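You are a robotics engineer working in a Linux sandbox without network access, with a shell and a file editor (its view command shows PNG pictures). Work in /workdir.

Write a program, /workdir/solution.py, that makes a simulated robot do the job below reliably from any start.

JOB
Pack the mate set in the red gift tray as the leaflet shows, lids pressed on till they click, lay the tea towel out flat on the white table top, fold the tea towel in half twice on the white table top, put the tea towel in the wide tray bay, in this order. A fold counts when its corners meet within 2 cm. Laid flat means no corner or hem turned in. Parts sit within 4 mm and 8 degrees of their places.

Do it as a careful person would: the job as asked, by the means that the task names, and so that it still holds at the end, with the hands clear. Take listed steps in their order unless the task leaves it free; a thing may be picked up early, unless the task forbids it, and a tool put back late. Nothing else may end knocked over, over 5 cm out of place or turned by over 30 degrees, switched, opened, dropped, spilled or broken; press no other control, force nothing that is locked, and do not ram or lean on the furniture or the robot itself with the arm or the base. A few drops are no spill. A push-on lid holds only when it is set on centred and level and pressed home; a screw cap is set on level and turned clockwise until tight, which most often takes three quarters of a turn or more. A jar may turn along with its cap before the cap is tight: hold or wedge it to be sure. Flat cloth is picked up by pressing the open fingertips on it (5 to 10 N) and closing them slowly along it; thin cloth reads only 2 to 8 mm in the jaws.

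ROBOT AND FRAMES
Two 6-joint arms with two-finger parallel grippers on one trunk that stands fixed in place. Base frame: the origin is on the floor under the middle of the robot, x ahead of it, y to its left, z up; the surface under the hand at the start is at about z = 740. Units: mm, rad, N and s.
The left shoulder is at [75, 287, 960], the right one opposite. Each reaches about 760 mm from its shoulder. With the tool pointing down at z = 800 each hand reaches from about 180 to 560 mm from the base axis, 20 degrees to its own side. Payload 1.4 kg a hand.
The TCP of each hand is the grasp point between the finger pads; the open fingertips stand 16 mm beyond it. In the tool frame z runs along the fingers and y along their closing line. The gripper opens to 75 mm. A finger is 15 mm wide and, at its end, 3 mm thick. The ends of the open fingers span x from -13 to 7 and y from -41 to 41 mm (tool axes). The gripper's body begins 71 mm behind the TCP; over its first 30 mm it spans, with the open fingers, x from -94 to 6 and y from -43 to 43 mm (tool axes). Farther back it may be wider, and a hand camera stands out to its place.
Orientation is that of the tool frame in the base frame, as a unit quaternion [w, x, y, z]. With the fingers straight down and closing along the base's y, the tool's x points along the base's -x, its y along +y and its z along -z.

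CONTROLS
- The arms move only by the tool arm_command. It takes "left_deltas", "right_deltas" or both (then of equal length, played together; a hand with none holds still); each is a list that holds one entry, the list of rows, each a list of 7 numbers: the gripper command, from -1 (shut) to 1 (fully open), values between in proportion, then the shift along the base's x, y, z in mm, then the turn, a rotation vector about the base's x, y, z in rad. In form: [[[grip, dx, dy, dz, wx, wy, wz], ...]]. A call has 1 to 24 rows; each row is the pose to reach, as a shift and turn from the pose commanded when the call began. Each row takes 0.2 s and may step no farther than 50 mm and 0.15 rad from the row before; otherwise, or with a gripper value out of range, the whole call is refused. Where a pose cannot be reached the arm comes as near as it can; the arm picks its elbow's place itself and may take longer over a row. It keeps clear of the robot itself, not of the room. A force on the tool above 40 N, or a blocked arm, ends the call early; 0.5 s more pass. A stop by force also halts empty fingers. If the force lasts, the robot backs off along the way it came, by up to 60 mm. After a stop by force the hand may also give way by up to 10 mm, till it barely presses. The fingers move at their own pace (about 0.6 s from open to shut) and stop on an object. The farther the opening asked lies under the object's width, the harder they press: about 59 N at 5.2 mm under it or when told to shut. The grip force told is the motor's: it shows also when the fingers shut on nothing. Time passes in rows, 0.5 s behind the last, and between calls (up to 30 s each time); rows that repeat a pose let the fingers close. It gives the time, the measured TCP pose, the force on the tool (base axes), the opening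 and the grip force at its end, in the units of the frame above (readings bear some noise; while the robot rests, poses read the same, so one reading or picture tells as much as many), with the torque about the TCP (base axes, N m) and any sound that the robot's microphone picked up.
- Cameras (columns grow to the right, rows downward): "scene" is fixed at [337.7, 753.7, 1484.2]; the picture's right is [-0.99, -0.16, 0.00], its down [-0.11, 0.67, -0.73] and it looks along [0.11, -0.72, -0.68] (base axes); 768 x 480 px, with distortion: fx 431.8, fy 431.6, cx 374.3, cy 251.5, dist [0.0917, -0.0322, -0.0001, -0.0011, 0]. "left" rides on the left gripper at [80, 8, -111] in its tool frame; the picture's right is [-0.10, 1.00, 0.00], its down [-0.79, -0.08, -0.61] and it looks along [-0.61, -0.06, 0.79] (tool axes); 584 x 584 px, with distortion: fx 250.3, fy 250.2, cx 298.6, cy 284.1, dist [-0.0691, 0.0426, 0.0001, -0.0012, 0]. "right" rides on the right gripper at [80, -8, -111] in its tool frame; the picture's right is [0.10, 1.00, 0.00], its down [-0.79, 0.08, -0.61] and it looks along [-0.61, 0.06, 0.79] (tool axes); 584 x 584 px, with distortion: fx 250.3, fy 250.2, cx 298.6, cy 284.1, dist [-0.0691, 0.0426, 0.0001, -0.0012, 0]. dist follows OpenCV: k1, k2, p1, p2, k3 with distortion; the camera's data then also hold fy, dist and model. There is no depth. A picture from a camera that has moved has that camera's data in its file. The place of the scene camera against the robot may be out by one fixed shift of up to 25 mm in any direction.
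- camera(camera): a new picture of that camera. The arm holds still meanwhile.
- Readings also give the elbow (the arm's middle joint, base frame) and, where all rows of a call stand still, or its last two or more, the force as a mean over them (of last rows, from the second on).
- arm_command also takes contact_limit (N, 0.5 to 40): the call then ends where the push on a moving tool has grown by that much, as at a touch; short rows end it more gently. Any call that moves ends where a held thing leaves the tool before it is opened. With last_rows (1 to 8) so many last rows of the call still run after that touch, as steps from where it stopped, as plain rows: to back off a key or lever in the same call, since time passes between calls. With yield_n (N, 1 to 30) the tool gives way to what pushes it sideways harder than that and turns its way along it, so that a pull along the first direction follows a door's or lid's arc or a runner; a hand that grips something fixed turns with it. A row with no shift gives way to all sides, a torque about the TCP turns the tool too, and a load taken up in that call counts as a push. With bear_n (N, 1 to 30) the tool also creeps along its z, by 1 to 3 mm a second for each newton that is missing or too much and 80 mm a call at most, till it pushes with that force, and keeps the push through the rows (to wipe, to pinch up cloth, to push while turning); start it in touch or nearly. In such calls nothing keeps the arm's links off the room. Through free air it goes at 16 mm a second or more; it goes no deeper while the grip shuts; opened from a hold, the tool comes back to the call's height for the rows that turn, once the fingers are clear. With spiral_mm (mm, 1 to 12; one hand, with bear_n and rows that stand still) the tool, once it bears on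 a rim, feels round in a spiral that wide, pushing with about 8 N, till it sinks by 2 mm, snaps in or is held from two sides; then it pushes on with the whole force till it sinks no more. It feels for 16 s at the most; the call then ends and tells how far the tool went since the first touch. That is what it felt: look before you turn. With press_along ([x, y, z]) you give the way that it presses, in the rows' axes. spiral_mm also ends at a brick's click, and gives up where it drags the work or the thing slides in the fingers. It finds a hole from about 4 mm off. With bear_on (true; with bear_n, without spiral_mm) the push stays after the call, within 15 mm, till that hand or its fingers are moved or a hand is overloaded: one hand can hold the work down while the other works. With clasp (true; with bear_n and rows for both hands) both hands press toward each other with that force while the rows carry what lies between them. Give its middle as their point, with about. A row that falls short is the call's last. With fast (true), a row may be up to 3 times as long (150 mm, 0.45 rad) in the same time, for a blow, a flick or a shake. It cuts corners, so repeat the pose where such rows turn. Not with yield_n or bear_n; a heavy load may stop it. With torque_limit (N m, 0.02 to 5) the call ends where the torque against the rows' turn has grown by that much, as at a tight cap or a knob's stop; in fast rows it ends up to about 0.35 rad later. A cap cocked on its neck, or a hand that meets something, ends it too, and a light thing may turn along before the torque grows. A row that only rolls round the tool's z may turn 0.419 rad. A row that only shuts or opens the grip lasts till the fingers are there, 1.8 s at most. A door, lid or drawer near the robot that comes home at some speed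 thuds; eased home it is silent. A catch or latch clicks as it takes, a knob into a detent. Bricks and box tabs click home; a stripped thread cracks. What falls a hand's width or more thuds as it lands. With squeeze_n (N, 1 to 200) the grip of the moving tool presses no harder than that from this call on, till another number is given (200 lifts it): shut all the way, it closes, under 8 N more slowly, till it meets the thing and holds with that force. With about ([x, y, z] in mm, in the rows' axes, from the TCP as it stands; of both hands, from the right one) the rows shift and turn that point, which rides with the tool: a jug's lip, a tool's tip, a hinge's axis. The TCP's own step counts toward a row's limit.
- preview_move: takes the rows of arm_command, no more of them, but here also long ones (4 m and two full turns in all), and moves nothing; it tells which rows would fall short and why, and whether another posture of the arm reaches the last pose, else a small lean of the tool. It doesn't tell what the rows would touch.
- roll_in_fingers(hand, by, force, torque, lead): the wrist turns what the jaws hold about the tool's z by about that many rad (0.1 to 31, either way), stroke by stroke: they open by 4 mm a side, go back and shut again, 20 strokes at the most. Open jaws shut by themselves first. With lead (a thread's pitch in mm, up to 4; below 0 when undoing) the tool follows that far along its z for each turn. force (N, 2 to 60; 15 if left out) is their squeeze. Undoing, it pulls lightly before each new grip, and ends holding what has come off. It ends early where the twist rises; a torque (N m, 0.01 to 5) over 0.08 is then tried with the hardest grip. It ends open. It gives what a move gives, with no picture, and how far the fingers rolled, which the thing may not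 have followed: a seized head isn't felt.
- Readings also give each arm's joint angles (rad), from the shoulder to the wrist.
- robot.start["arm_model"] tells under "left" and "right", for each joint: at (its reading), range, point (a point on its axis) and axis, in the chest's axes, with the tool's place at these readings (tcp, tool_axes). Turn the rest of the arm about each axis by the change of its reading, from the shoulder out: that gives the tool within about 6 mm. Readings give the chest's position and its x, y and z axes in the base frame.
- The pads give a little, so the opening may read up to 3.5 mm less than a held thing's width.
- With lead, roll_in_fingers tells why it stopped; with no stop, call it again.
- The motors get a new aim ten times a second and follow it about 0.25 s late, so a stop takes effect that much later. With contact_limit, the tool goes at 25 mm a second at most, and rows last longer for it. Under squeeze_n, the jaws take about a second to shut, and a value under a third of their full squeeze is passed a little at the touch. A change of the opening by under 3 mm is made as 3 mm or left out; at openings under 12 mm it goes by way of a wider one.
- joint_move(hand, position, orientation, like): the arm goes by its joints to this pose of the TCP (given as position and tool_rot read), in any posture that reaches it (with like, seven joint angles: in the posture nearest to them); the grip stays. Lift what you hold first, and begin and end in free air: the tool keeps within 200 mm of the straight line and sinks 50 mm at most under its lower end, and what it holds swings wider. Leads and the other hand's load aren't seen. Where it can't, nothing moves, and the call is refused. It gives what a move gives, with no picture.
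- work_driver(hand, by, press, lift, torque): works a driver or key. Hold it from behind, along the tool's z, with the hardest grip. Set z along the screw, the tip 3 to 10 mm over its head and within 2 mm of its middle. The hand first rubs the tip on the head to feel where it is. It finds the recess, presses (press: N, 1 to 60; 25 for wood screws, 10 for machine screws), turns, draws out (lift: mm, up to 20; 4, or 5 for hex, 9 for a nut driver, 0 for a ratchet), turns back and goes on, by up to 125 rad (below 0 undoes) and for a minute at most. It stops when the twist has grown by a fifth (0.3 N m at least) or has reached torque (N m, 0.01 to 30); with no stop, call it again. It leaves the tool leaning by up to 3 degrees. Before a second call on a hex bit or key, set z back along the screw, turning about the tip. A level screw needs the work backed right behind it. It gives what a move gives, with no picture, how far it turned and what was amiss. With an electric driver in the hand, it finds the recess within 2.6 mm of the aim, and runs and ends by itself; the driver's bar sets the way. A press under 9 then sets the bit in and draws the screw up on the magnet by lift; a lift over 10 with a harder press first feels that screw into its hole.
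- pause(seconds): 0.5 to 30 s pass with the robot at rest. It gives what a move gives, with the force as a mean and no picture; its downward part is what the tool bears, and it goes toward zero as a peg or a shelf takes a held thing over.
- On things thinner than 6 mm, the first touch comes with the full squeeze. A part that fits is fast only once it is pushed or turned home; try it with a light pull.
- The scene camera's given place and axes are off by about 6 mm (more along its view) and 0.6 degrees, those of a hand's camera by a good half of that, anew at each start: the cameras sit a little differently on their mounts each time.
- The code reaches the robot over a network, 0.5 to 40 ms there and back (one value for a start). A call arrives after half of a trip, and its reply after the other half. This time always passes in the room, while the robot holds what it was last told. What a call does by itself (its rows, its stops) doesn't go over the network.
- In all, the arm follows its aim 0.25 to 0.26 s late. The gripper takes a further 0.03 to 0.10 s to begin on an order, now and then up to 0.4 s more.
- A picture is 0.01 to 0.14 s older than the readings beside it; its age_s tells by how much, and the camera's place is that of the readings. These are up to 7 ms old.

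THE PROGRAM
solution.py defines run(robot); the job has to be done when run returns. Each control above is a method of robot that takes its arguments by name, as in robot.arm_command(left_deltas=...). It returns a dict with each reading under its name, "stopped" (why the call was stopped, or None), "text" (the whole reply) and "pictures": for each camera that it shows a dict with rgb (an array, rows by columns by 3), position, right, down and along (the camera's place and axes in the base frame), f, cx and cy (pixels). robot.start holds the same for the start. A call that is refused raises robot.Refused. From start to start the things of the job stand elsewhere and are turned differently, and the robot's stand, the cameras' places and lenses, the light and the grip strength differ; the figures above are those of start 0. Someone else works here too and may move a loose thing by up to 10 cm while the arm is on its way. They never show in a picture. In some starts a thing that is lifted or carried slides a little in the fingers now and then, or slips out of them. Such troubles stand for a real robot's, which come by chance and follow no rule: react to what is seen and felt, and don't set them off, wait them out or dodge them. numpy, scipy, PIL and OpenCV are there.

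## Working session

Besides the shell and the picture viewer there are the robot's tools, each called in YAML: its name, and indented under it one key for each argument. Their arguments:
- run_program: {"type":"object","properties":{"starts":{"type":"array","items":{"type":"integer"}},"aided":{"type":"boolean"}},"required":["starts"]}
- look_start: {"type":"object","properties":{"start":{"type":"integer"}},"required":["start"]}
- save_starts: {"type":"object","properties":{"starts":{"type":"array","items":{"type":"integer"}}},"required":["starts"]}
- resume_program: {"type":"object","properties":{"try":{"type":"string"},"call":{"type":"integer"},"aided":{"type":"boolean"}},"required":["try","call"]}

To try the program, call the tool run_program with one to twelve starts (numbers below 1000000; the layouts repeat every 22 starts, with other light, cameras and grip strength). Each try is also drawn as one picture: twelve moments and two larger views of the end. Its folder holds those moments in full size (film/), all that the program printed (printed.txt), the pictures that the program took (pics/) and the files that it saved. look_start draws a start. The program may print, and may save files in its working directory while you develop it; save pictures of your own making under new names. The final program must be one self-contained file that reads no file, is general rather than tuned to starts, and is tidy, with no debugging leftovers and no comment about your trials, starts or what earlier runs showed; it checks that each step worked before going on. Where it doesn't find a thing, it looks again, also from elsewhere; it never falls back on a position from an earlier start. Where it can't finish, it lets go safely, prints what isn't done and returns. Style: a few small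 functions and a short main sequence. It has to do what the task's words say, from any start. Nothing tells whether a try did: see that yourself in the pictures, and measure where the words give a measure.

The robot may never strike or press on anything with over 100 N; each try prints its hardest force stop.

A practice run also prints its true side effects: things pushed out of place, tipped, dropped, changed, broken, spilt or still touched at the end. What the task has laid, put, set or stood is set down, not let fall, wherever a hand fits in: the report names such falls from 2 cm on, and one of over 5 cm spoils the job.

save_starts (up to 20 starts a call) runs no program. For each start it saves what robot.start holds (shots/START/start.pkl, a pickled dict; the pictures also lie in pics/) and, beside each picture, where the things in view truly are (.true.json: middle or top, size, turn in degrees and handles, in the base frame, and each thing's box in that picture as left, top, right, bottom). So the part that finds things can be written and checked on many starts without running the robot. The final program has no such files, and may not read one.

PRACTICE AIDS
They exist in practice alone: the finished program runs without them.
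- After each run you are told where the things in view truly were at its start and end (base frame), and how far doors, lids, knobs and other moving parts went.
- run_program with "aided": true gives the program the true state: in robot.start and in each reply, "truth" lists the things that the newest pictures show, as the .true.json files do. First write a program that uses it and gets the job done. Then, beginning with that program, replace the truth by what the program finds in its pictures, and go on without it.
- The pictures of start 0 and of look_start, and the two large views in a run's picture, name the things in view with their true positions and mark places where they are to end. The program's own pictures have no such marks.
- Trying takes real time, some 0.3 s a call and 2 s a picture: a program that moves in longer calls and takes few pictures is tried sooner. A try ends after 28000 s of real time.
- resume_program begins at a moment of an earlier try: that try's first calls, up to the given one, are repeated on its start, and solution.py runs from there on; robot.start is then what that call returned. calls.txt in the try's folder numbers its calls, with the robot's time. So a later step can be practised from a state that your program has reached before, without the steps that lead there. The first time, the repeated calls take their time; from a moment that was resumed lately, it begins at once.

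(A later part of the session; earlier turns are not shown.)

```bash
cd /workdir && ls && wc -l src/*.py && cat src/core.py && cat src/pack.py && cat src/main.py
```

```text
build.py
dev
pics
runs
shots
solution.py
src
start0
v
   295 src/core.py
    65 src/debug.py
    29 src/exp.py
   214 src/fold.py
    74 src/fold_v2.py
   145 src/fold_v3.py
   153 src/fold_v4.py
   152 src/fold_v5.py
   124 src/fold_v6.py
   189 src/fold_v7.py
   214 src/fold_v8.py
   416 src/hands.py
   210 src/hands_old.py
   309 src/hands_v2.py
   380 src/hands_v3.py
   378 src/hands_v4.py
   370 src/hands_v5.py
   386 src/hands_v6.py
   386 src/hands_v7.py
   420 src/hands_v8.py
    33 src/main.py
   342 src/pack.py
   318 src/pack_v8.py
   130 src/parts.py
    47 src/prim.py
    16 src/state.py
   154 src/towel.py
    89 src/towel_v2.py
   154 src/towel_v8.py
   127 src/tray.py
   138 src/vision.py
    52 src/x1.py
    67 src/x10.py
    45 src/x11.py
    24 src/x12.py
    39 src/x13.py
    23 src/x14.py
    28 src/x15.py
     6 src/x16.py
     8 src/x17.py
     6 src/x18.py
     4 src/x19.py
    70 src/x2.py
     4 src/x20.py
     8 src/x21.py
    27 src/x22.py
    35 src/x23.py
    24 src/x24.py
    27 src/x25.py
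    37 src/x26.py
     6 src/x27.py
     5 src/x28.py
     6 src/x29.py
    18 src/x3.py
     3 src/x30.py
    14 src/x4.py
    67 src/x5.py
    65 src/x6.py
    43 src/x7.py
    46 src/x8.py
    29 src/x9.py
  7293 total
"""Packs the mate set in the gift tray, then spreads, folds and packs the tea towel."""
from collections import namedtuple
from contextlib import suppress
from itertools import product

import cv2
import numpy as np
from scipy.cluster.hierarchy import fclusterdata
from scipy.interpolate import CubicSpline
from scipy.ndimage import map_coordinates
from scipy.optimize import least_squares
from scipy.spatial.distance import cdist, pdist
from scipy.spatial.transform import Rotation

TABLE = 740.0
UP = np.array([0.0, 0.0, 1.0])
DOWN = np.diag([-1.0, 1.0, -1.0])


class Trouble(Exception):
    """A step could not be done."""


# ---------------------------------------------------------------- geometry

def turn(rotvec):
    return cv2.Rodrigues(np.asarray(rotvec, float))[0]


def turn_vector(matrix):
    return Rotation.from_matrix(matrix).as_rotvec()


def about(axis, angle):
    return turn(np.eye(3)[axis] * angle)


def unit(v):
    v = np.asarray(v, float)
    return v / (np.linalg.norm(v, axis=-1, keepdims=True) + 1e-9)


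def length(v):
    return np.linalg.norm(v, axis=-1)


def at(point, z):
    return np.array([point[0], point[1], z], float)


def heading(v):
    return np.degrees(np.arctan2(v[1], v[0]))


def toward(degrees):
    return np.array([np.cos(np.radians(degrees)), np.sin(np.radians(degrees)), 0.0])


def wrap(degrees, period=360):
    return (degrees + period / 2) % period - period / 2


def placed(pose, points):
    """Points of a thing's own frame, for the thing at this pose. A pose is a point and a frame."""
    return pose[0] + np.asarray(points, float) @ pose[1].T


def joined(first, second):
    return placed(first, second[0]), first[1] @ second[1]


def undone(pose):
    return -pose[0] @ pose[1], pose[1].T


def camera_pose(picture):
    left, _, right = np.linalg.svd(np.transpose([picture["right"], picture["down"], picture["along"]]))
    return np.array(picture["position"], float), left @ right


def facing(yaw, tilt=0.0):
    """Fingers down, camera looking toward `yaw`, fingertips swung forward by `tilt` degrees."""
    return about(2, np.radians(yaw)) @ about(1, -np.radians(tilt)) @ DOWN


# ---------------------------------------------------------------- arms

JOINT_LOW = np.array([-2.4, -1.35, 0.62, -1.45, -1.4, -1.96])
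JOINT_HIGH = np.array([2.4, 1.95, 2.75, 1.45, 1.4, 1.96])
STIFFNESS = np.array([50.0, 75, 80, 10, 5, 5]) * 1000  # N mm per rad
LEANS = sorted(product(range(-48, 100, 3), range(-30, 31, 10), range(-90, 91, 15)), key=lambda angles: np.abs(angles) @ [1, 1.4, 2.5])
HAND_BALLS = np.array([(x, side * y, z, radius) for side in (1, -1) for x, y, z, radius in (
    (4, 35, 12, 4), (-4, 35, 12, 4), (2, 37, -3, 4), (-14, 37, -3, 4), (0, 40, -22, 7), (-26, 40, -22, 7),
    (-4, 46, -42, 10), (-38, 46, -42, 10), (-58, 52, -54, 12), (-82, 56, -64, 14), (-10, 30, -84, 17), (-45, 30, -84, 17),
    (-80, 30, -84, 17), (-20, 50, -115, 25), (-70, 50, -115, 25), (80, 14, -120, 28), (35, 0, -125, 25), (60, 0, -70, 6), (42, 0, -35, 6))])


def forward(q):
    """Pose of the TCP, from the foot of the arm, at the joint angles q."""
    frame = about(2, q[0])
    point = frame @ [20, 0, 0]
    for angle, link in ((q[1], [0, 0, 264]), (q[2] - np.pi / 2, [245, 0, 60]), (q[3] - np.pi / 2, [0, 0, -74])):
        frame = frame @ about(1, angle)
        point = point + frame @ link
    frame = frame @ about(0, q[4]) @ about(2, -q[5])
    return point + frame @ [-44, 0, -166], frame @ DOWN


def inverse(point, frame):
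    """Joint angles for a pose of the TCP; beyond its reach the arm is taken as stretched."""
    wrist = point - frame @ [44, 0, 166]
    swing = np.arctan2(wrist[1], wrist[0])
    local = about(2, -swing) @ frame
    pitch = np.arctan2(local[0, 2], -local[2, 2])
    out = np.hypot(wrist[0], wrist[1]) - 20 - 74 * np.sin(pitch)
    up = wrist[2] + 74 * np.cos(pitch)
    upper, fore = 264, np.hypot(245, 60)
    bend = np.arccos(np.clip((out ** 2 + up ** 2 - upper ** 2 - fore ** 2) / (2 * upper * fore), -1, 1))
    shoulder = np.arctan2(out, up) - np.arctan2(fore * np.sin(bend), upper + fore * np.cos(bend))
    elbow = bend + np.arctan2(60, 245)
    return np.array([swing, shoulder, elbow, np.pi - pitch - shoulder - elbow,
                     np.arcsin(np.clip(local[1, 2], -1, 1)), np.arctan2(local[1, 0], local[1, 1])])


def friction(q):
    """How far each joint stays behind its command."""
    return np.radians([0.22, max(0.52, 0.0018 * (length(forward(q)[0][:2]) - 40)), 0.48, 0.43, 0.33, 0.33])


def give(q):
    """How far each joint gives way to a push of 1 N from below."""
    return np.array([forward(q + step)[0][2] - forward(q)[0][2] for step in np.eye(6) * 0.001]) * 1000 / STIFFNESS


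def off_base(pose):
    """How far the hand stays from the robot's base plate, which overhangs the table."""
    x, y, z = placed(pose, HAND_BALLS[:, :3]).T
    return (length(np.maximum(np.c_[x - 163, np.abs(y) - 475, np.abs(z - 877) - 42], 0)) - HAND_BALLS[:, 3]).min()


class Arm:
    """One arm. Its poses are true ones: the readings, corrected by what its camera has seen."""

    def __init__(self, robot, name):
        self.robot, self.name = robot, name
        self.side = 1 if name == "left" else -1
        self.foot = np.array([60.0, 300.0 * self.side, 960.0])
        self.errors = np.zeros(12)  # joint offsets, shift of the foot, turn of the camera
        self.lens_shift = np.zeros(3)
        self.white = np.full(3, 190.0)
        self.lag = self.lead = self.strain = np.zeros(6)
        self.read(robot.start)
        self.gap = self.opening
        self.mount = joined(undone(self.pose()), camera_pose(robot.start["pictures"][name]))

    def read(self, reply):
        w, x, y, z = reply[self.name + "_tool_rot"]
        self.q = inverse(reply[self.name + "_position"] - self.foot, Rotation.from_quat([x, y, z, w]).as_matrix())
        self.opening, self.grip = reply[self.name + "_opening"], reply[self.name + "_grasp_force"]
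        self.time = reply["time_s"]
        self.force = np.array(reply[self.name + "_wrist_force"], float)  #D

    def pose(self, q=None, errors=None):
        errors = self.errors if errors is None else errors
        point, frame = forward((self.q if q is None else q) + errors[:6])
        return point + self.foot + errors[6:9], frame

    def eye(self, q=None, errors=None):
        """The true pose of the hand's camera."""
        errors = self.errors if errors is None else errors
        return joined(self.pose(q, errors), (self.mount[0] + self.lens_shift, self.mount[1] @ turn(errors[9:])))

    @property
    def point(self):
        return self.pose()[0]

    @property
    def frame(self):
        return self.pose()[1]

    def joints(self, point, frame):
        return inverse(point - self.foot - self.errors[6:9], frame) - self.errors[:6]

    def reaches(self, point, frame, margin=0.0):
        q = self.joints(point, frame)
        return bool(np.all(q > JOINT_LOW + margin) and np.all(q < JOINT_HIGH - margin))

    def bearing(self, point):
        return heading(np.asarray(point)[:2] - self.foot[:2])

    def leaned(self, point, frame):
        """The frame, swung outward, sideways or round just far enough for the arm to reach the point."""
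        axes = np.radians([toward(self.bearing(point) - 90), toward(self.bearing(point))])
        for least, (*lean, spin) in product((0, -15), LEANS):
            swung = turn(lean @ axes) @ about(2, np.radians(spin)) @ frame
            if self.reaches(point, swung) and off_base((point, swung)) > least:
                return swung
        raise Trouble(f"the {self.name} hand cannot reach {np.round(point)}")

    def commands(self, poses, pushes):
        """Joint angles to command for these true poses and downward pushes, each joint led by its friction."""
        q, lag, result = self.q + self.strain, self.lag - self.strain, []
        for pose, push in zip(poses, pushes):
            goal = self.joints(*pose)
            self.strain = -push * give(goal) if push else np.zeros(6)
            lag = np.clip(lag + 8 * (goal + self.strain - q), -friction(goal), friction(goal))
            q = goal + self.strain
            result.append(q + lag)
        self.lead = lag
        return result

    def follow(self, reply, command, touching):
        """Takes in a reply and keeps track of how far the command leads each joint."""
        self.read(reply)
        self.lag, band = command - self.q, friction(self.q)
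        if reply["stopped"] or not touching:
            self.lag = np.where(np.abs(self.lead) > 0.95 * band, self.lead, np.clip(self.lag, -band, band))
            self.strain = np.zeros(6)


def between(start, end, share):
    """The pose that lies this share of the way from one pose to another."""
    return (start[0] + (end[0] - start[0]) * share,
            turn(turn_vector(end[1] @ start[1].T) * share) @ start[1])


def in_rows(paths, step):
    """Cuts paths of equally many poses into rows that are no longer than `step`."""
    here = {arm: arm.pose() for arm in paths}
    rows = {arm: [] for arm in paths}
    for index in range(len(next(iter(paths.values())))):
        count = max(max(length(path[index][0] - here[arm][0]) / step,
                        length(turn_vector(path[index][1] @ here[arm][1].T)) / 0.1) for arm, path in paths.items())
        count = max(1, int(np.ceil(count)))
        for arm, path in paths.items():
            for k in range(1, count + 1):
                point, frame = between(here[arm], path[index], k / count)
                rows[arm].append((point, frame if arm.reaches(point, frame, -0.05) else arm.leaned(point, frame)))
            here[arm] = path[index]
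    return rows


def play(rows, gaps=None, pushes=None, **options):
    """Sends rows of true poses, optionally with finger gaps and downward pushes, in as many calls as it takes."""
    count = len(next(iter(rows.values())))
    touching, pushes = pushes is not None, np.zeros(count) + (0 if pushes is None else pushes)
    for first in range(0, count, 24):
        deltas, last = {}, {}
        for arm, poses in rows.items():
            origin = previous = forward(arm.q + arm.lag)
            deltas[arm.name + "_deltas"] = [lines := []]
            for k, command in enumerate(arm.commands(poses[first:first + 24], pushes[first:])):
                pose = forward(command)
                size = max(length(pose[0] - previous[0]) / 49, length(turn_vector(pose[1] @ previous[1].T)) / 0.145)
                previous = pose = between(previous, pose, 1 / max(size / (3 if options.get("fast") else 1), 1))
                arm.gap = gaps[arm][first + k] if gaps and arm in gaps else arm.gap
                lines.append([float(v) for v in (np.clip(arm.gap / 37.5 - 1, -1, 1), *(pose[0] - origin[0]),
                                                 *turn_vector(pose[1] @ origin[1].T))])
            last[arm] = inverse(*previous)
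        reply = arm.robot.arm_command(**deltas, **options)
        for arm in rows:
            arm.follow(reply, last[arm], touching)
        note(reply, rows, first, options)  #D
        if reply["stopped"]:
            break
    return reply


def travel(paths, step=35.0, within=8.0, **options):
    """Moves one or both hands along their paths, and makes up for a miss at the end."""
    for _ in range(4):
        reply = play({arm: rows + rows[-1:] for arm, rows in in_rows(paths, step).items()}, **options)
        paths = {arm: path[-1:] for arm, path in paths.items()}
        if reply["stopped"] or all(length(arm.point - path[0][0]) < within for arm, path in paths.items()):
            break
    return reply


def move(arm, point, frame=None, **options):
    return travel({arm: [(np.asarray(point, float), arm.frame if frame is None else frame)]}, **options)


def fingers(gaps, rows=3, **options):
    """Takes the fingers of one or both hands to these gaps while the hands hold still."""
    return play({arm: [arm.pose()] * (rows + 1) for arm in gaps},
                {arm: [*np.linspace(arm.gap, gap, rows + 1)[1:], gap] for arm, gap in gaps.items()}, **options)


def ease(*arms):
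    """Takes the push off hands that press on something."""
    return play({arm: [arm.pose()] * 4 for arm in arms}, pushes=0)


def park(arm):
    move(arm, np.array([330, 500 * arm.side, 990.0]), facing(15 * arm.side, 5), step=45, within=50)


# ---------------------------------------------------------------- packing the set

PARTS = [(kind, colour) for kind in ("tin", "lid") for colour in ("green", "pink", "orange")] + [("cup", "cup")]
PATIENCE = 1200.0  # seconds; after that a doubtful step is reported instead of being done again
PAD = np.array([-3.0, 0.0, 10.0])
GRIP_HEIGHTS = {"tin": 56, "cup": 47, "lid": 11}
SEAT_HEIGHTS = {"tin": TRAY_FLOOR, "cup": TRAY_FLOOR, "lid": TRAY_FLOOR + 78}
PLAY_IN_HAND = {"tin": [3, 3, 2, 2, 2, 0], "cup": [2, 2, 1, 1, 1, 0], "lid": [2, 2, 1, 0, 0, 0]}
STRAW_SEAT = np.array([-90.0, -122.6, 29.0]), about(2, np.pi / 2)
STRAW_GRIP = np.array([-3.0, 0, 8]), np.diag([1.0, -1, -1])
SURVEY_LOOKS = [(130, 90, 230, -10, 32), (130, -100, 230, 10, 32), (90, 0, 290, 0, 25), (150, 190, 230, -20, 35),
                (150, -200, 230, 20, 35), (-40, -20, 280, 0, 8)]


class Bench:
    """The arms, and what is known about the table, the tray and the parts of the set."""

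    def __init__(self, left, right, tray):
        self.left, self.right, self.tray, self.poses, self.packed = left, right, tray, {}, []
        self.table_edge = None

    @property
    def tray_edge(self):
        """The y of the tray's left side. The towel is worked on between there and the table's left edge."""
        return placed(self.tray, TRAY_CORNERS)[:, 1].max()

    @property
< truncated lines 398-409 >
...  def seat(self, key, tray=None):
        return joined(tray or self.tray, (at(RINGS[key[1]], SEAT_HEIGHTS[key[0]]), np.eye(3)))

    def look_for(self, view, keys):
        """Notes where these parts are now, as far as the picture shows them. Returns those that it shows."""
        seen = {key: spot(view, *key, *((self.poses[key][0], 130) if key in self.poses else (self.tray[0] + [200, 0, 0], 380)))
                for key in keys}
        say('look_for', {k: p and p[0] for k, p in seen.items()})  #D
        seen = {key: pose for key, pose in seen.items() if pose}
        self.poses.update(seen)
        return list(seen)

    def survey(self, keys):
        """Looks from one place after another until these parts are found."""
        for key in keys:
            self.poses.pop(key, None)
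        for *offset, yaw, tilt in SURVEY_LOOKS:
            if missing := [key for key in keys if key not in self.poses]:
                self.look_for(look_from(self.right, placed(self.tray, offset), yaw, tilt), missing)

    def tray_in(self, view):
        """The tray's pose as this picture shows it; looks from higher up if the tray has been moved."""
        for key, pose in self.poses.items():
            view.hide(placed(pose, np.vstack([circle(z * UP, RADIUS + 2.5) for z in (20 * (key in self.packed), HEIGHTS[key[0]] + 2)])))
        pose, share = max((fit([view], tray_outline, self.tray, [8, 8, 3, 1, 1, 2], reaches) for reaches in ((10, 5, 3, 2), (24, 12, 6, 3, 2))),
                          key=lambda found: found[1])
        say('tray_in', pose[0], np.degrees(turn_vector(pose[1])), round(share, 2))  #D
        if share < 0.4:
            return None
        self.place_tray(pose)
        return pose

    def place_tray(self, pose):
        self.tray = at(pose[0], TABLE), about(2, np.radians(heading(pose[1][:, 0])))
        self.poses.update({key: self.seat(key) for key in self.packed})

    def find_tray_again(self):
        rise(self.right, 930)
        for *offset, yaw, tilt in TRAY_LOOKS[self.right.name]:
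            if pose := find_tray(look_from(self.right, self.tray[0] + offset + 40 * UP, yaw, tilt), self.tray[0], 0.45):
                return self.place_tray(pose)
        raise Trouble("the tray is not to be seen")


def clearance(pose, tops):
    """How far the hand and its camera's view stay from the table, the robot and parts with these tops."""
    centres = placed(pose, HAND_BALLS[:, :3])
    offsets = centres[:, None] - tops
    apart = np.hypot(np.maximum(length(offsets[..., :2]) - RADIUS, 0), np.maximum(offsets[..., 2], 0))
    return min(off_base(pose), (np.c_[apart, centres[:, 2] - TABLE + 8].min(1) - HAND_BALLS[:, 3]).min())


def handiest(arm, poses, tops):
    """Of these poses of the hand, the least awkward one that is in reach and clear of the other parts."""
    def cost(pose):
        joints = np.degrees(arm.joints(*pose))
        lean = np.degrees(np.arccos(-pose[1][2, 2]))
        return lean + 0.15 * abs(joints[5]) + 0.2 * abs(joints[4]) + 4 * max(0, 12 - clearance(pose, tops))

    poses = [(p, f) for p, f in poses if arm.reaches(p, f, 0.07) and arm.reaches(p + 50 * UP, f)]
    if not poses:
        raise Trouble(f"it is out of the {arm.name} hand's reach")
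    return min(poses, key=cost)


def rise(arm, height):
    if arm.point[2] < height - 5:
        move(arm, at(arm.point, height), within=20)


def cross_to(arm, goal, tops, hanging):
    """Takes the hand, and what hangs that far below it, over the parts that stand in its way."""
    way = line(arm.point, goal[0], 20)
    in_way = length(way[:, None, :2] - tops[:, :2]).min(0) < 90
    height = max(max([TABLE + 36, *tops[in_way, 2]]) + 14 + hanging, goal[0][2])
    rise(arm, height)
    travel({arm: [(at(goal[0], height), goal[1]), goal]})


def grip_on(point, frame):
    return point - frame @ PAD, frame


def come_over(bench, key):
    """Brings the open hand over a part, following it if it is moved. Returns the frame for the grip, or None."""
    arm, kind = bench.right, key[0]
    for _ in range(5):
        before = bench.poses[key]
        point = placed(before, GRIP_HEIGHTS[kind] * UP)
        frames = [facing(arm.bearing(point) + yaw, tilt) for yaw in range(-60, 61, 10) for tilt in range(0, 56, 3)]
        hand, frame = handiest(arm, [grip_on(point, frame) for frame in frames], bench.tops(key))
        hover = at(hand, before[0][2] + HEIGHTS[kind] + 45) + 20 * unit(at(frame[:, 0], 0))
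        cross_to(arm, (hover, frame), bench.tops(), 20)
        TAG[0] = 'hover ' + ' '.join(key)  #D
        if key not in bench.look_for(View(arm), [other for other in bench.poses if other == key or other[0] != "lid" and other not in bench.packed]):
            return None
        if length(bench.poses[key][0] - before[0]) < 15:
            return frame
    return None


def take(bench, key):
    """Grips a part. Returns its pose in the hand, or None."""
    arm, kind = bench.right, key[0]
    arm.gap = 72
    if (frame := come_over(bench, key)) is None:
        return None
    for above in (HEIGHTS[kind] - GRIP_HEIGHTS[kind] + 16, 0):
        before = bench.poses[key]
        move(arm, *grip_on(placed(before, GRIP_HEIGHTS[kind] * UP) + above * UP, frame), step=15, within=4)
        TAG[0] = 'at ' + ' '.join(key)  #D
        if bench.look_for(View(arm), [key]) and length(bench.poses[key][0] - before[0]) > 15:
            return None
    move(arm, *grip_on(placed(bench.poses[key], GRIP_HEIGHTS[kind] * UP), frame), within=4)
    fingers({arm: 0}, rows=4)
    if not holds(arm):
        return None
    held = joined(undone(arm.pose()), bench.poses[key])
    held = held[0] - [0, placed(held, GRIP_HEIGHTS[kind] * UP)[1], 0], held[1]
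    TAG[0] = 'shut ' + ' '.join(key)  #D
    return in_hand(View(arm), key, held, 0.55)


def holds(arm):
    return 44 < arm.opening < 60


def in_hand(view, key, held, least):
    """The pose of a held part in the hand: as the picture shows it if it does, else as it was."""
    pose, share = settle(view, *key, joined(view.hand, held), PLAY_IN_HAND[key[0]])
    seen = joined(undone(view.hand), pose)
    say('in_hand', seen[0], seen[0] - held[0], np.degrees(turn_vector(seen[1] @ held[1].T)), round(share, 2))  #D
    return seen if share > least else held


def way_in(kind, seat, forward_way):
    """Poses and pushes that lead a part into its seat. A tin goes in tipped, its leading edge first."""
    if kind == "lid":
        return [((placed(seat, z * UP), seat[1]), push) for z, push in
                ((14, 0), (11, 0), (8, 0), (6, 1), (4, 3), (2, 6), (1, 10), (1, 15), (1, 20), (0, 24), (0, 28), (0, 28), (0, 28))]
    if kind == "cup":
        return [((placed(seat, z * UP), seat[1]), push) for z, push in zip(np.linspace(28, -1, 12), np.linspace(0, 3, 12))]
    steps = [(-4.5, 27, 10, 0), (-4.5, 18, 10, 0), (2, 15.5, 10, 1), (2, 12, 0, 2), (0, -1, 0, 3), (0, -1, 0, 3)]
    way = []
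    for ahead, height, tip, push in [steps[0], *np.vstack([line(*pair, 5)[1:] for pair in zip(steps, steps[1:])])][:-2]:
        tipped = turn(np.cross(UP, forward_way) * np.radians(tip))
        way.append(((placed(seat, height * UP) + (RADIUS + ahead) * forward_way - tipped @ forward_way * RADIUS, tipped @ seat[1]), push))
    return way


def put_in(bench, key, held):
    """Carries a held part to its seat and puts it in. Tells whether it went home."""
    arm, kind = bench.right, key[0]
    tops, seat = bench.tops(key, ("tin", key[1])), bench.seat(key)
    spun = [joined((seat[0], about(2, np.radians(spin))), undone(held)) for spin in range(0, 360, 8)]
    spin = seat[1].T @ handiest(arm, spun, tops)[1] @ held[1]

    def rows_for(tray):
        seat = joined(bench.seat(key, tray), (np.zeros(3), spin))
        way = way_in(kind, seat, -unit(at(joined(seat, undone(held))[1][:, 0], 0)))
        return [joined(pose, undone(held)) for pose, _ in way], [push for _, push in way]

    for attempt in range(5):
        point, frame = rows_for(bench.tray)[0][0]
        if length((point - arm.point)[:2]) > 25:
            cross_to(arm, (point + 14 * UP, frame), bench.tops(key), arm.point[2] - joined(arm.pose(), held)[0][2] + 4)
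        else:
            move(arm, at(arm.point, point[2] + 8), step=15)
        for look in range(5):
            if not holds(arm):
                return False
            TAG[0] = 'over ' + ' '.join(key)  #D
            view = View(arm)
            held = in_hand(view, key, held, 0.6 if kind == "tin" else 0.8)
            bench.poses[key] = joined(view.hand, held)
            if not (tray := bench.tray_in(view)):
                bench.find_tray_again()
                break
            rows, pushes = rows_for(tray)
            miss = placed(rows[0], held[0]) - bench.poses[key][0]
            say('miss', miss, true_miss(key))  #D
            if look == 4 or length(miss[:2]) < 2 and abs(miss[2]) < 6:
                reply = play({arm: rows}, pushes=pushes)
                short = joined(arm.pose(), held)[0][2] - bench.seat(key, tray)[0][2]
                say('short', short)  #D
                ease(arm)
                if "snap" in reply["text"] if kind == "lid" else short < 5 and holds(arm):
                    return True
                break
            move(arm, *rows[0], step=10, within=20)
    return False


def let_go(arm, gap):
    fingers({arm: gap})
    move(arm, arm.point + 55 * UP, step=20, within=20)


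def pack_part(bench, key):
    """Packs one part. If it does not go home, it is put back and taken afresh."""
    arm = bench.right
    for _ in range(5):
        if key not in bench.poses:
            bench.survey([key])
        if key in bench.poses and (held := take(bench, key)):
            taken = arm.pose()
            with suppress(Trouble):
                if put_in(bench, key, held):
                    TAG[0] = 'in ' + ' '.join(key); say('true', true_miss(key))  #D
                    let_go(arm, 68)
                    TAG[0] = 'done ' + ' '.join(key); View(arm); say('DONE', key, true_miss(key))  #D
                    bench.packed.append(key)
                    bench.poses[key] = bench.seat(key)
                    return
            say('RESULT not home', key, arm.opening)  #D
            if holds(arm):
                cross_to(arm, (taken[0] + 20 * UP, taken[1]), bench.tops(key), GRIP_HEIGHTS[key[0]] + 15)
                move(arm, *taken, step=10)
        let_go(arm, 72)
        bench.poses.pop(key, None)
    raise Trouble(f"the {'mate' if key[0] == 'cup' else key[1]} {key[0]} is not packed")


def rolled(bench, straw, held):
    """The handiest pose of the hand that holds the straw so; the straw may roll about its own axis."""
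    poses = [joined((straw[0], straw[1] @ about(0, np.radians(roll))), undone(held)) for roll in range(-40, 41, 2)]
    return handiest(bench.right, poses, bench.tops())


def find_straw(bench):
    for *offset, yaw, tilt in SURVEY_LOOKS[1:] + SURVEY_LOOKS[:1]:
        view = look_from(bench.right, placed(bench.tray, offset), yaw, tilt)
        for height in (30, 9):
            if straw := spot_straw(view, placed(bench.tray, [130, -40, height]), 300):
                return straw
    raise Trouble("the straw is not to be seen")


def take_straw(bench, straw):
    """Grips the straw. Returns its pose in the hand, or None."""
    arm = bench.right
    arm.gap = 36
    for above in (55, 22):
        point, frame = rolled(bench, straw, STRAW_GRIP)
        cross_to(arm, (point + above * UP, frame), bench.tops(), 20)
        TAG[0] = 'hover straw'  #D
        before, straw = straw, spot_straw(View(arm), straw[0], 60)
        say('straw', straw and straw[0], SCORE)  #D
        if not straw or above < 30 and length(straw[0] - before[0]) > 15:
            return None
    move(arm, *rolled(bench, straw, STRAW_GRIP), step=10, within=3)
    fingers({arm: 0}, rows=4)
    held = joined(undone(arm.pose()), straw)
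    return (held[0] * [1, 0, 1], STRAW_GRIP[1]) if arm.opening > 3 else None


def lay_straw(bench, held):
    """Lays the held straw in the clips."""
    arm = bench.right
    point, frame = rolled(bench, joined(bench.tray, STRAW_SEAT), held)
    cross_to(arm, (point + 22 * UP, frame), bench.tops(), 25)
    for look in range(5):
        if arm.opening < 3:
            return
        TAG[0] = 'over straw'  #D
        view = View(arm)
        straw, share = fit([view], straw_outline, joined(view.hand, held), [4, 0.5, 1.5, 0, 2, 0.5], (10, 4, 2))
        held = joined(undone(view.hand), straw) if share > 0.3 else held
        view.hide(placed(straw, np.vstack([circle([x, 0, 0], 8) for x in (-75, 72)])))
        if not (tray := bench.tray_in(view)):
            bench.find_tray_again()
            return lay_straw(bench, held)
        point, frame = rolled(bench, joined(tray, STRAW_SEAT), held)
        say('miss', point - arm.point, held[0], share, true_miss('straw'))  #D
        if look and length((point - arm.point)[:2]) < 1.5:
            break
        move(arm, point + 11 * UP, frame, step=10, within=20)
    play({arm: [(point + z * UP, frame) for z in (8, 5, 2, 0, -2, -2)]}, pushes=0)
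    ease(arm)


def pack_straw(bench):
    arm, straw = bench.right, None
    for _ in range(5):
        if held := take_straw(bench, straw or find_straw(bench)):
            lay_straw(bench, held)
        let_go(arm, 30)
        TAG[0] = 'done straw'  #D
        view = View(arm)
        straw = spot_straw(view, placed(bench.tray, STRAW_SEAT[0]), 40)
        seat = joined(bench.tray_in(view) or bench.tray, STRAW_SEAT)
        say('DONE straw', straw and placed(undone(seat), straw[0]), SCORE, true_miss('straw'))  #D
        if straw and length((straw[0] - seat[0])[:2]) < 2.6 and straw[1][:, 0] @ seat[1][:, 0] > 0.997:
            return
    raise Trouble("the straw does not lie in its clips")


def pack_set(bench):
    bench.survey(PARTS)
    for key in PARTS:
        pack_part(bench, key)
    pack_straw(bench)


# ---------------------------------------------------------------- the job

def set_up(robot):
    """Learns the errors of both arms from the tray, and does it again if the tray was moved meanwhile."""
    left, right = Arm(robot, "left"), Arm(robot, "right")
    for _ in range(3):
        tray = calibrate(right)
        move(right, [330, -580, 1000], facing(-30, 10), step=45, within=30)
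        calibrate(left, tray)
        park(left)
        seen = find_tray(look_from(right, tray[0] + [-70, 0, 250], 0, 0), tray[0])
        if seen and length((seen[0] - tray[0])[:2]) < 15:
            return Bench(left, right, tray)
    raise Trouble("the tray is not found")


def run(robot):
    try:
        bench = set_up(robot)
    except Trouble as trouble:
        print(f"Nothing is done: {trouble}.")
        return
    begin(bench)  #D
    for step in (pack_set, pack_towel):
        try:
            step(bench)
        except (Trouble, robot.Refused) as trouble:
            say('RESULT NOT DONE', trouble)  #D
            print(f"Not done: {trouble}.")
    park(bench.left)
    park(bench.right)
```

```bash
cd /workdir && cat src/parts.py && cat src/debug.py && cat src/x30.py && cat build.py
```

```text
# ---------------------------------------------------------------- the mate set

BOARD_TOP = TABLE + 6
RADIUS = 27.5
HEIGHTS = {"tin": 85.0, "cup": 79.0, "lid": 16.0}
LABEL_EDGES = np.array([2.4, 11.3, 16.7, 74.6])
CUP_PROFILE = np.array([[1.0, 6, 14, 24, 36, 50, 62, 72], [22.3, 24.3, 26.2, 26.5, 26.7, 26.5, 24.1, 24.4]])
CUP_RIM = np.array([73.9, 23.8, 78.9, 20.2])
TINTS = {"green": (-1, 1, 0), "pink": (0, -2, 2), "orange": (0.5, 0.5, -1), "cup": (-1.2, 0.8, -1)}


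def paint(view, colour):
    """How much each pixel looks like this colour of the set, from 0 to 1."""
    red, yellow = view.r - view.g, view.g - view.b
    if colour == "green":
        return ramp(-red, 0.0, 0.45) * ramp(yellow, 0, 0.2)
    if colour == "pink":
        return ramp(-yellow - 0.25 * red, -0.01, 0.13) * ramp(red, 0.1, 0.3)
    if colour == "cup":
        return ramp(-view.g, 0.95, 1.25) * ramp(yellow, 0.05, 0.3) * ramp(red, 0.1, 0.3) * ramp(-view.r, 0.5, 0.8)
    return ramp(red, 0.28, 0.48) * ramp(yellow, 0.05, 0.3) * np.maximum(ramp(view.r, -0.9, -0.5), ramp(yellow, 0.8, 1.1))


def flanks(heights, radii, eye):
    """Where the silhouette of a turned shape touches it: the angle from the eye's side, and both curves."""
    off = np.arccos(np.clip((radii - np.gradient(radii, heights) * (heights - eye[2])) / length(eye[:2]), -1, 1))
    angles = np.arctan2(eye[1], eye[0]) + np.array([off, -off])
    right, left = np.dstack([radii * np.cos(angles), radii * np.sin(angles), [heights] * 2])
    return np.degrees(off), [right, left[::-1]]


def part_outline(kind, colour):
    def outline(view, eye):
        layer, front = view.tint(TINTS[colour]), heading(eye)

        def arc(height, radius, half, middle=front):
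            return circle(height * UP, radius, middle - half, middle + half, 16)

        if kind == "tin":
            off, curves = flanks(np.linspace(20, 70, 14), np.full(14, RADIUS), eye)
            curves += [arc(height, RADIUS, 0.85 * off[0])[::(-1) ** k] for k, height in enumerate(LABEL_EDGES)]
        elif kind == "lid":
            off = np.degrees(np.arccos(min(1, RADIUS / length(eye[:2]))))
            curves = [arc(-1.2, 27.7, off), *(arc(15.6, 27.2, 90 - off / 2, front + side * (90 + off / 2)) for side in (1, -1))]
            layer = view.tint((2, -2, 0)) if colour == "orange" else layer
            return [(points, layer) for points in curves] + [(arc(15.6, 27.2, 0.8 * off), view.g)]
        else:
            heights = np.linspace(1, 70, 24)
            radii = CubicSpline(*CUP_PROFILE)(heights)
            off, curves = flanks(heights, radii, eye)
            curves += [arc(heights[0], radii[0], off[0]), arc(*CUP_RIM[:2], 55)[::-1]]
            return [(points, layer) for points in curves] + [(circle(CUP_RIM[2] * UP, CUP_RIM[3]), -view.g)]
        return [(points, layer) for points in curves]

    return outline


def spot(view, kind, colour, near, reach):
    """The pose of an upright part that stands within reach of a point, or None."""
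    steps = np.arange(-reach, reach + 1, 4.0)
    spots = at(near, BOARD_TOP) + np.stack(np.meshgrid(steps, steps, [0]), -1).reshape(-1, 3)
    front = unit((view.eye[0] - spots) * [1, 1, 0])
    axes = np.stack([front, np.cross(UP, front), 0 * front + UP], 1)
    if kind == "lid":
        inside = np.vstack([circle(16 * UP, 20, 0, 315, 8), circle(6 * UP, 26, -40, 40, 3), [[0, 0, 16]]])
        outside = np.vstack([circle(16 * UP, 38, 90, 270, 7), circle(0 * UP, 38, -60, 60, 5)])
    else:
        inside = np.vstack([circle(height * UP, 24, -55, 55, 3) for height in (9, 25, 58, 68)])
        outside = [[0, y, z] for y in (-38, 38) for z in (20, 40, 60)] + [[42, -15, 0], [42, 15, 0], [-40, 0, 90]]
    layer = (paint(view, colour) - 0.3) * view.free
    score = [sample(layer, view.project(spots[:, None] + np.array(points) @ axes)).mean(1) for points in (inside, outside)]
    score, peaks = score[0] - score[1], []
    while len(peaks) < 3 and score.max() > 0.3:
        apart = length(spots - spots[score.argmax()])
        peaks.append(spots[(score > score.max() - 0.08) & (apart < 25)].mean(0))
        score[apart < 40] = 0
    middle, pose, share = HEIGHTS[kind] / 2 * UP, None, 0
    for lean in [np.zeros(3), *circle(0, 0.18, 0, 300, 6)]:
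        for peak in peaks:
            if share < 0.8:
                guess = peak + middle - turn(lean) @ middle, turn(lean)
                found = settle(view, kind, colour, guess, [10, 10, 1.5, 4, 4, 0])
                if found[1] > share and found[0][1][2, 2] > 0.95 and abs(found[0][0][2] - BOARD_TOP) < 12:
                    pose, share = found
    SCORE[:] = len(peaks), share  #D
    return pose if share > 0.5 else None


def settle(view, kind, colour, guess, spread):
    """The best fit of a part near a guess of its pose, and the share of its outline that was found."""
    scale = 1000 / length(guess[0] - view.eye[0])
    return max((fit([view], part_outline(kind, colour), guess, spread, [*np.round(scale * np.array(first)), 3, 2])
                for first in ([1], [2, 1], [3.5, 2, 1])), key=lambda found: found[1])


def grounds(view):
    """How much each pixel looks like the board, and like the tray rather than its red gleam on steel."""
    red = cv2.morphologyEx(view.r - view.g, cv2.MORPH_OPEN, np.ones((5, 5)))
    return ramp(view.g - view.b, 0.05, 0.45), ramp(red, 0.25, 1.1)


def straw_outline(view, eye):
    """The straw lies along its x, with the bulb at the positive end."""
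    across, layer = unit(np.cross(eye, [1, 0, 0])) * np.sign(eye[2]), -np.maximum(*grounds(view))
    angles = np.radians(np.linspace(-125, 125, 22))[:, None]
    bulb = [66.5, 0, 0] + 11 * np.cos(angles) * [1, 0, 0] + 6.7 * np.sin(angles) * across
    return [(line([-74, 0, 0], [52, 0, 0], 24)[::side] - side * 3.6 * across, layer) for side in (1, -1)] + [(bulb, layer)]


def spot_straw(view, near, reach):
    """The pose of the straw if it lies within reach of a point and at about that height, or None."""
    steps = np.arange(-reach - 100, reach + 101, 2.0)
    spots = np.stack(np.meshgrid(steps, steps, [0], indexing="ij"), -1)[:, :, 0]
    layers = [np.float32(sample((0.4 - layer) * view.free, view.project(near + spots))) for layer in grounds(view)]
    inner, best = spots[reach // 2:-(reach // 2), reach // 2:-(reach // 2)], []
    for yaw in np.radians(np.arange(0, 360, 3)):
        x, y = np.moveaxis((inner @ about(2, yaw))[..., :2], 2, 0)
        beyond = np.minimum(np.hypot(np.maximum(np.abs(x) - 74, 0), y) - 3.5, np.hypot(np.maximum(np.abs(x - 66) - 4, 0), y) - 7)
        inside, *sides = (np.float32(mask / mask.sum()) for mask in (beyond < 0, *((np.abs(beyond - 5) < 3) & (side * y > 0) for side in (1, -1))))
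        for layer in layers:
            score = np.minimum(*(cv2.matchTemplate(layer, inside - side, cv2.TM_CCORR) for side in sides))
            best.append((score.max(), yaw, steps[50 + np.array(np.unravel_index(score.argmax(), score.shape))]))
    best.sort(key=lambda entry: -entry[0])
    fits = [(*fit([view], straw_outline, (near + at(shift, 0), about(2, yaw + flip * np.pi)), [6, 6, 0.3, 0, 0.3, 4]), flip)
            for _, yaw, shift in best[:2] for flip in (0, 1)]
    pose, share, _ = max(fits, key=lambda found: found[1] - 0.1 * found[2])
    SCORE[:] = round(float(best[0][0]), 2), round(float(share), 2)  #D
    return pose if share > (0.3 if reach < 100 else 0.5) and best[0][0] > 0.25 else None


import pickle, time, traceback
np.set_printoptions(precision=1, suppress=True, linewidth=200)
LOG = open("log.txt", "w")
PICS = []
FITS = []
SCORE = [0, 0]
TRUTH = {}
T0 = time.time()
def say(*a):
    print(*a, file=LOG, flush=True)
def note(reply, rows, first, options):
    for arm, poses in rows.items():
        p, R = poses[min(first + 23, len(poses) - 1)]
        say(f"  t{reply['time_s']:.1f} r{time.time()-T0:.0f} {arm.name[0]} n{len(poses)}", p, 'e', arm.point - p, np.degrees(turn_vector(arm.frame @ R.T)), 'F', arm.force, 'op', arm.opening, options or '', reply['stopped'] or '')
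    extra = [l for l in reply['text'].split('\n') if not l.startswith(('left_', 'right_', 'chest', 'time_s')) and 'joints allow' not in l]
    extra = [l[:110] for l in extra if 'stops so far' not in l]
    if extra: say('    >>', extra)
TAG = ['']
def keep(reply, name, arm=None, tag=''):
    tag = tag or TAG[0]; del FITS[:]
    p = reply['pictures'][name]
    for t in reply.get('truth') or []: TRUTH[t['name']] = t
    PICS.append(dict(cam=name, tag=tag, taken=reply.get('taken'), pic={k: (cv2.imencode('.png', np.array(p[k]))[1] if k == 'rgb' else p[k]) for k in p.keys()}, truth=reply.get('truth'),
        arm=arm and {k: v for k, v in arm.__dict__.items() if k != 'robot'}))
    t = TRUTH.get('tea towel')
    say('PIC', len(PICS) - 1, name, tag, *((np.array(t['own_corners']).astype(int).tolist(), t['lies_open'], t['top_z']) if t and (tag.startswith('T') or name == 'scene') else ()))
def shot(robot, name, arm=None, tag='T'):
    keep(robot.camera(camera=name), name, arm, tag)
def corners():
    return np.array(TRUTH['tea towel']['own_corners'])
main = run
def run(robot):
    ROBOT.append(robot); TAG[0] = "cal"
    try:
        main(robot)
    except Exception:
        say(traceback.format_exc()); print(traceback.format_exc()[-150:])
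    pickle.dump(PICS, open('log.pkl', 'wb'))
NAMES = {("tin", "green"): "green yerba tin", ("tin", "pink"): "pink sugar tin", ("tin", "orange"): "orange coffee tin", ("cup", "cup"): "wooden mate cup",
         ("lid", "green"): "green tin lid", ("lid", "pink"): "pink tin lid", ("lid", "orange"): "orange tin lid", "straw": "steel drinking straw"}
def true_miss(key):
    if NAMES[key] not in TRUTH: return ''
    t, tr = TRUTH[NAMES[key]], TRUTH['red gift tray']
    P = at(tr['centre'], 740), about(2, np.radians(wrap(tr['yaw'], 90)))
    goal = STRAW_SEAT[0] if key == 'straw' else at(RINGS[key[1]], SEAT_HEIGHTS[key[0]] + HEIGHTS[key[0]] / 2)
    return f"TRUE {placed(P, goal) - t['centre']} tilt {t['tilt']} tray {tr['centre'][:2]} {tr['yaw']}"
SCENES = np.array([[338, 754, 1484], [236, 1400, 1979], [-519, 797, 2226], [156, -425, 1776], [208, -835, 1928], [-326, 812, 2268], [331, 1068, 1771], [42, -158, 2112], [104, 756, 1421], [116, 385, 1684], [344, 506, 1565], [246, 730, 1453], [-216, 669, 1892], [68, 250, 2211], [-287, 766, 2322], [-362, -1708, 2275], [163, 761, 1502], [169, -710, 1705], [14, 1080, 1592], [42, -868, 2013], [-100, -1410, 1892], [262, -1164, 1674], [230, 790, 1944], [-216, 1721, 2261], [68, 263, 1856], [169, -256, 1815], [301, -577, 1696], [211, -574, 1701], [310, 1028, 1818], [230, -591, 1612], [183, -901, 1413], [209, 607, 1507], [78, 858, 1632], [-60, 1000, 2182], [78, -877, 1955], [-503, 854, 2146], [-17, 392, 1730], [175, 710, 1536], [-796, -2533, 1814], [73, 913, 1107], [-88, -741, 2011], [-191, -1916, 2148], [206, 157, 1855], [47, -1097, 2282], [-57, -688, 2006], [210, 1340, 2052], [246, -659, 1699], [191, -666, 1669], [353, -789, 1476], [-367, 724, 2296], [272, 831, 1495], [-453, -2289, 2268], [206, 153, 1881], [137, -459, 1795], [84, 983, 2102], [209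, 525, 1655], [-234, 802, 2319], [-367, 854, 2232], [-368, 715, 2312], [57, 17, 1876], [10, 113, 1872], [201, 18, 1944], [58, -972, 1889], [110, -1232, 1633], [-57, -74, 2174], [-540, -2348, 2329], [331, 800, 1409], [212, 870, 1959], [181, -193, 1905], [202, -807, 1555], [218, -547, 1707], [-649, -985, 1921], [406, 788, 1561], [222, 624, 1503], [67, -1156, 1634], [295, 513, 1618], [383, 639, 1395], [201, -73, 1840], [209, 781, 1435], [124, 96, 1889]])
ROBOT = []
def start_no():
    return int(length(SCENES - ROBOT[0].start['pictures']['scene']['position']).argmin())
def scene(tag):
    shot(ROBOT[0], 'scene', None, tag)
BENCH = []
V = {}
def begin(b):
    BENCH.append(b); TAG[0] = 'survey'
    if TRUTH: b.d = b.tray[0] - at(TRUTH['red gift tray']['centre'], TABLE)
def corners_truth():
    if 'tea towel' not in TRUTH: return ''
    c = corners(); return (pdist(c[:, :2]) - pdist([[0, 0], [465, 0], [465, 349], [0, 349]])).round().astype(int).tolist(), (c[:, 2] - 741).astype(int).tolist(), TRUTH['tea towel']['lies_open'], TRUTH['tea towel']['top_z']
def pairs():
    if 'tea towel' not in TRUTH: return ''
    c = corners(); return ' '.join(f"{i}{j}:{(c[i] - c[j]).astype(int).tolist()}" for i, j in ((0, 3), (1, 2), (3, 2))).replace(', ', ',') + f' max {pdist(c).max():.0f}'
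def pack_towel(b):
    TAG[0] = 'end'; look_from(b.right, b.tray[0] + [-50, -60, 240], 0, 0)
    for k in NAMES: say('FINAL', k, true_miss(k))
import sys
parts=sys.argv[1:]
src=''.join(open(f'src/{p}.py').read() for p in parts)
compile(src,'solution.py','exec')
open('solution.py','w').write(src)
```

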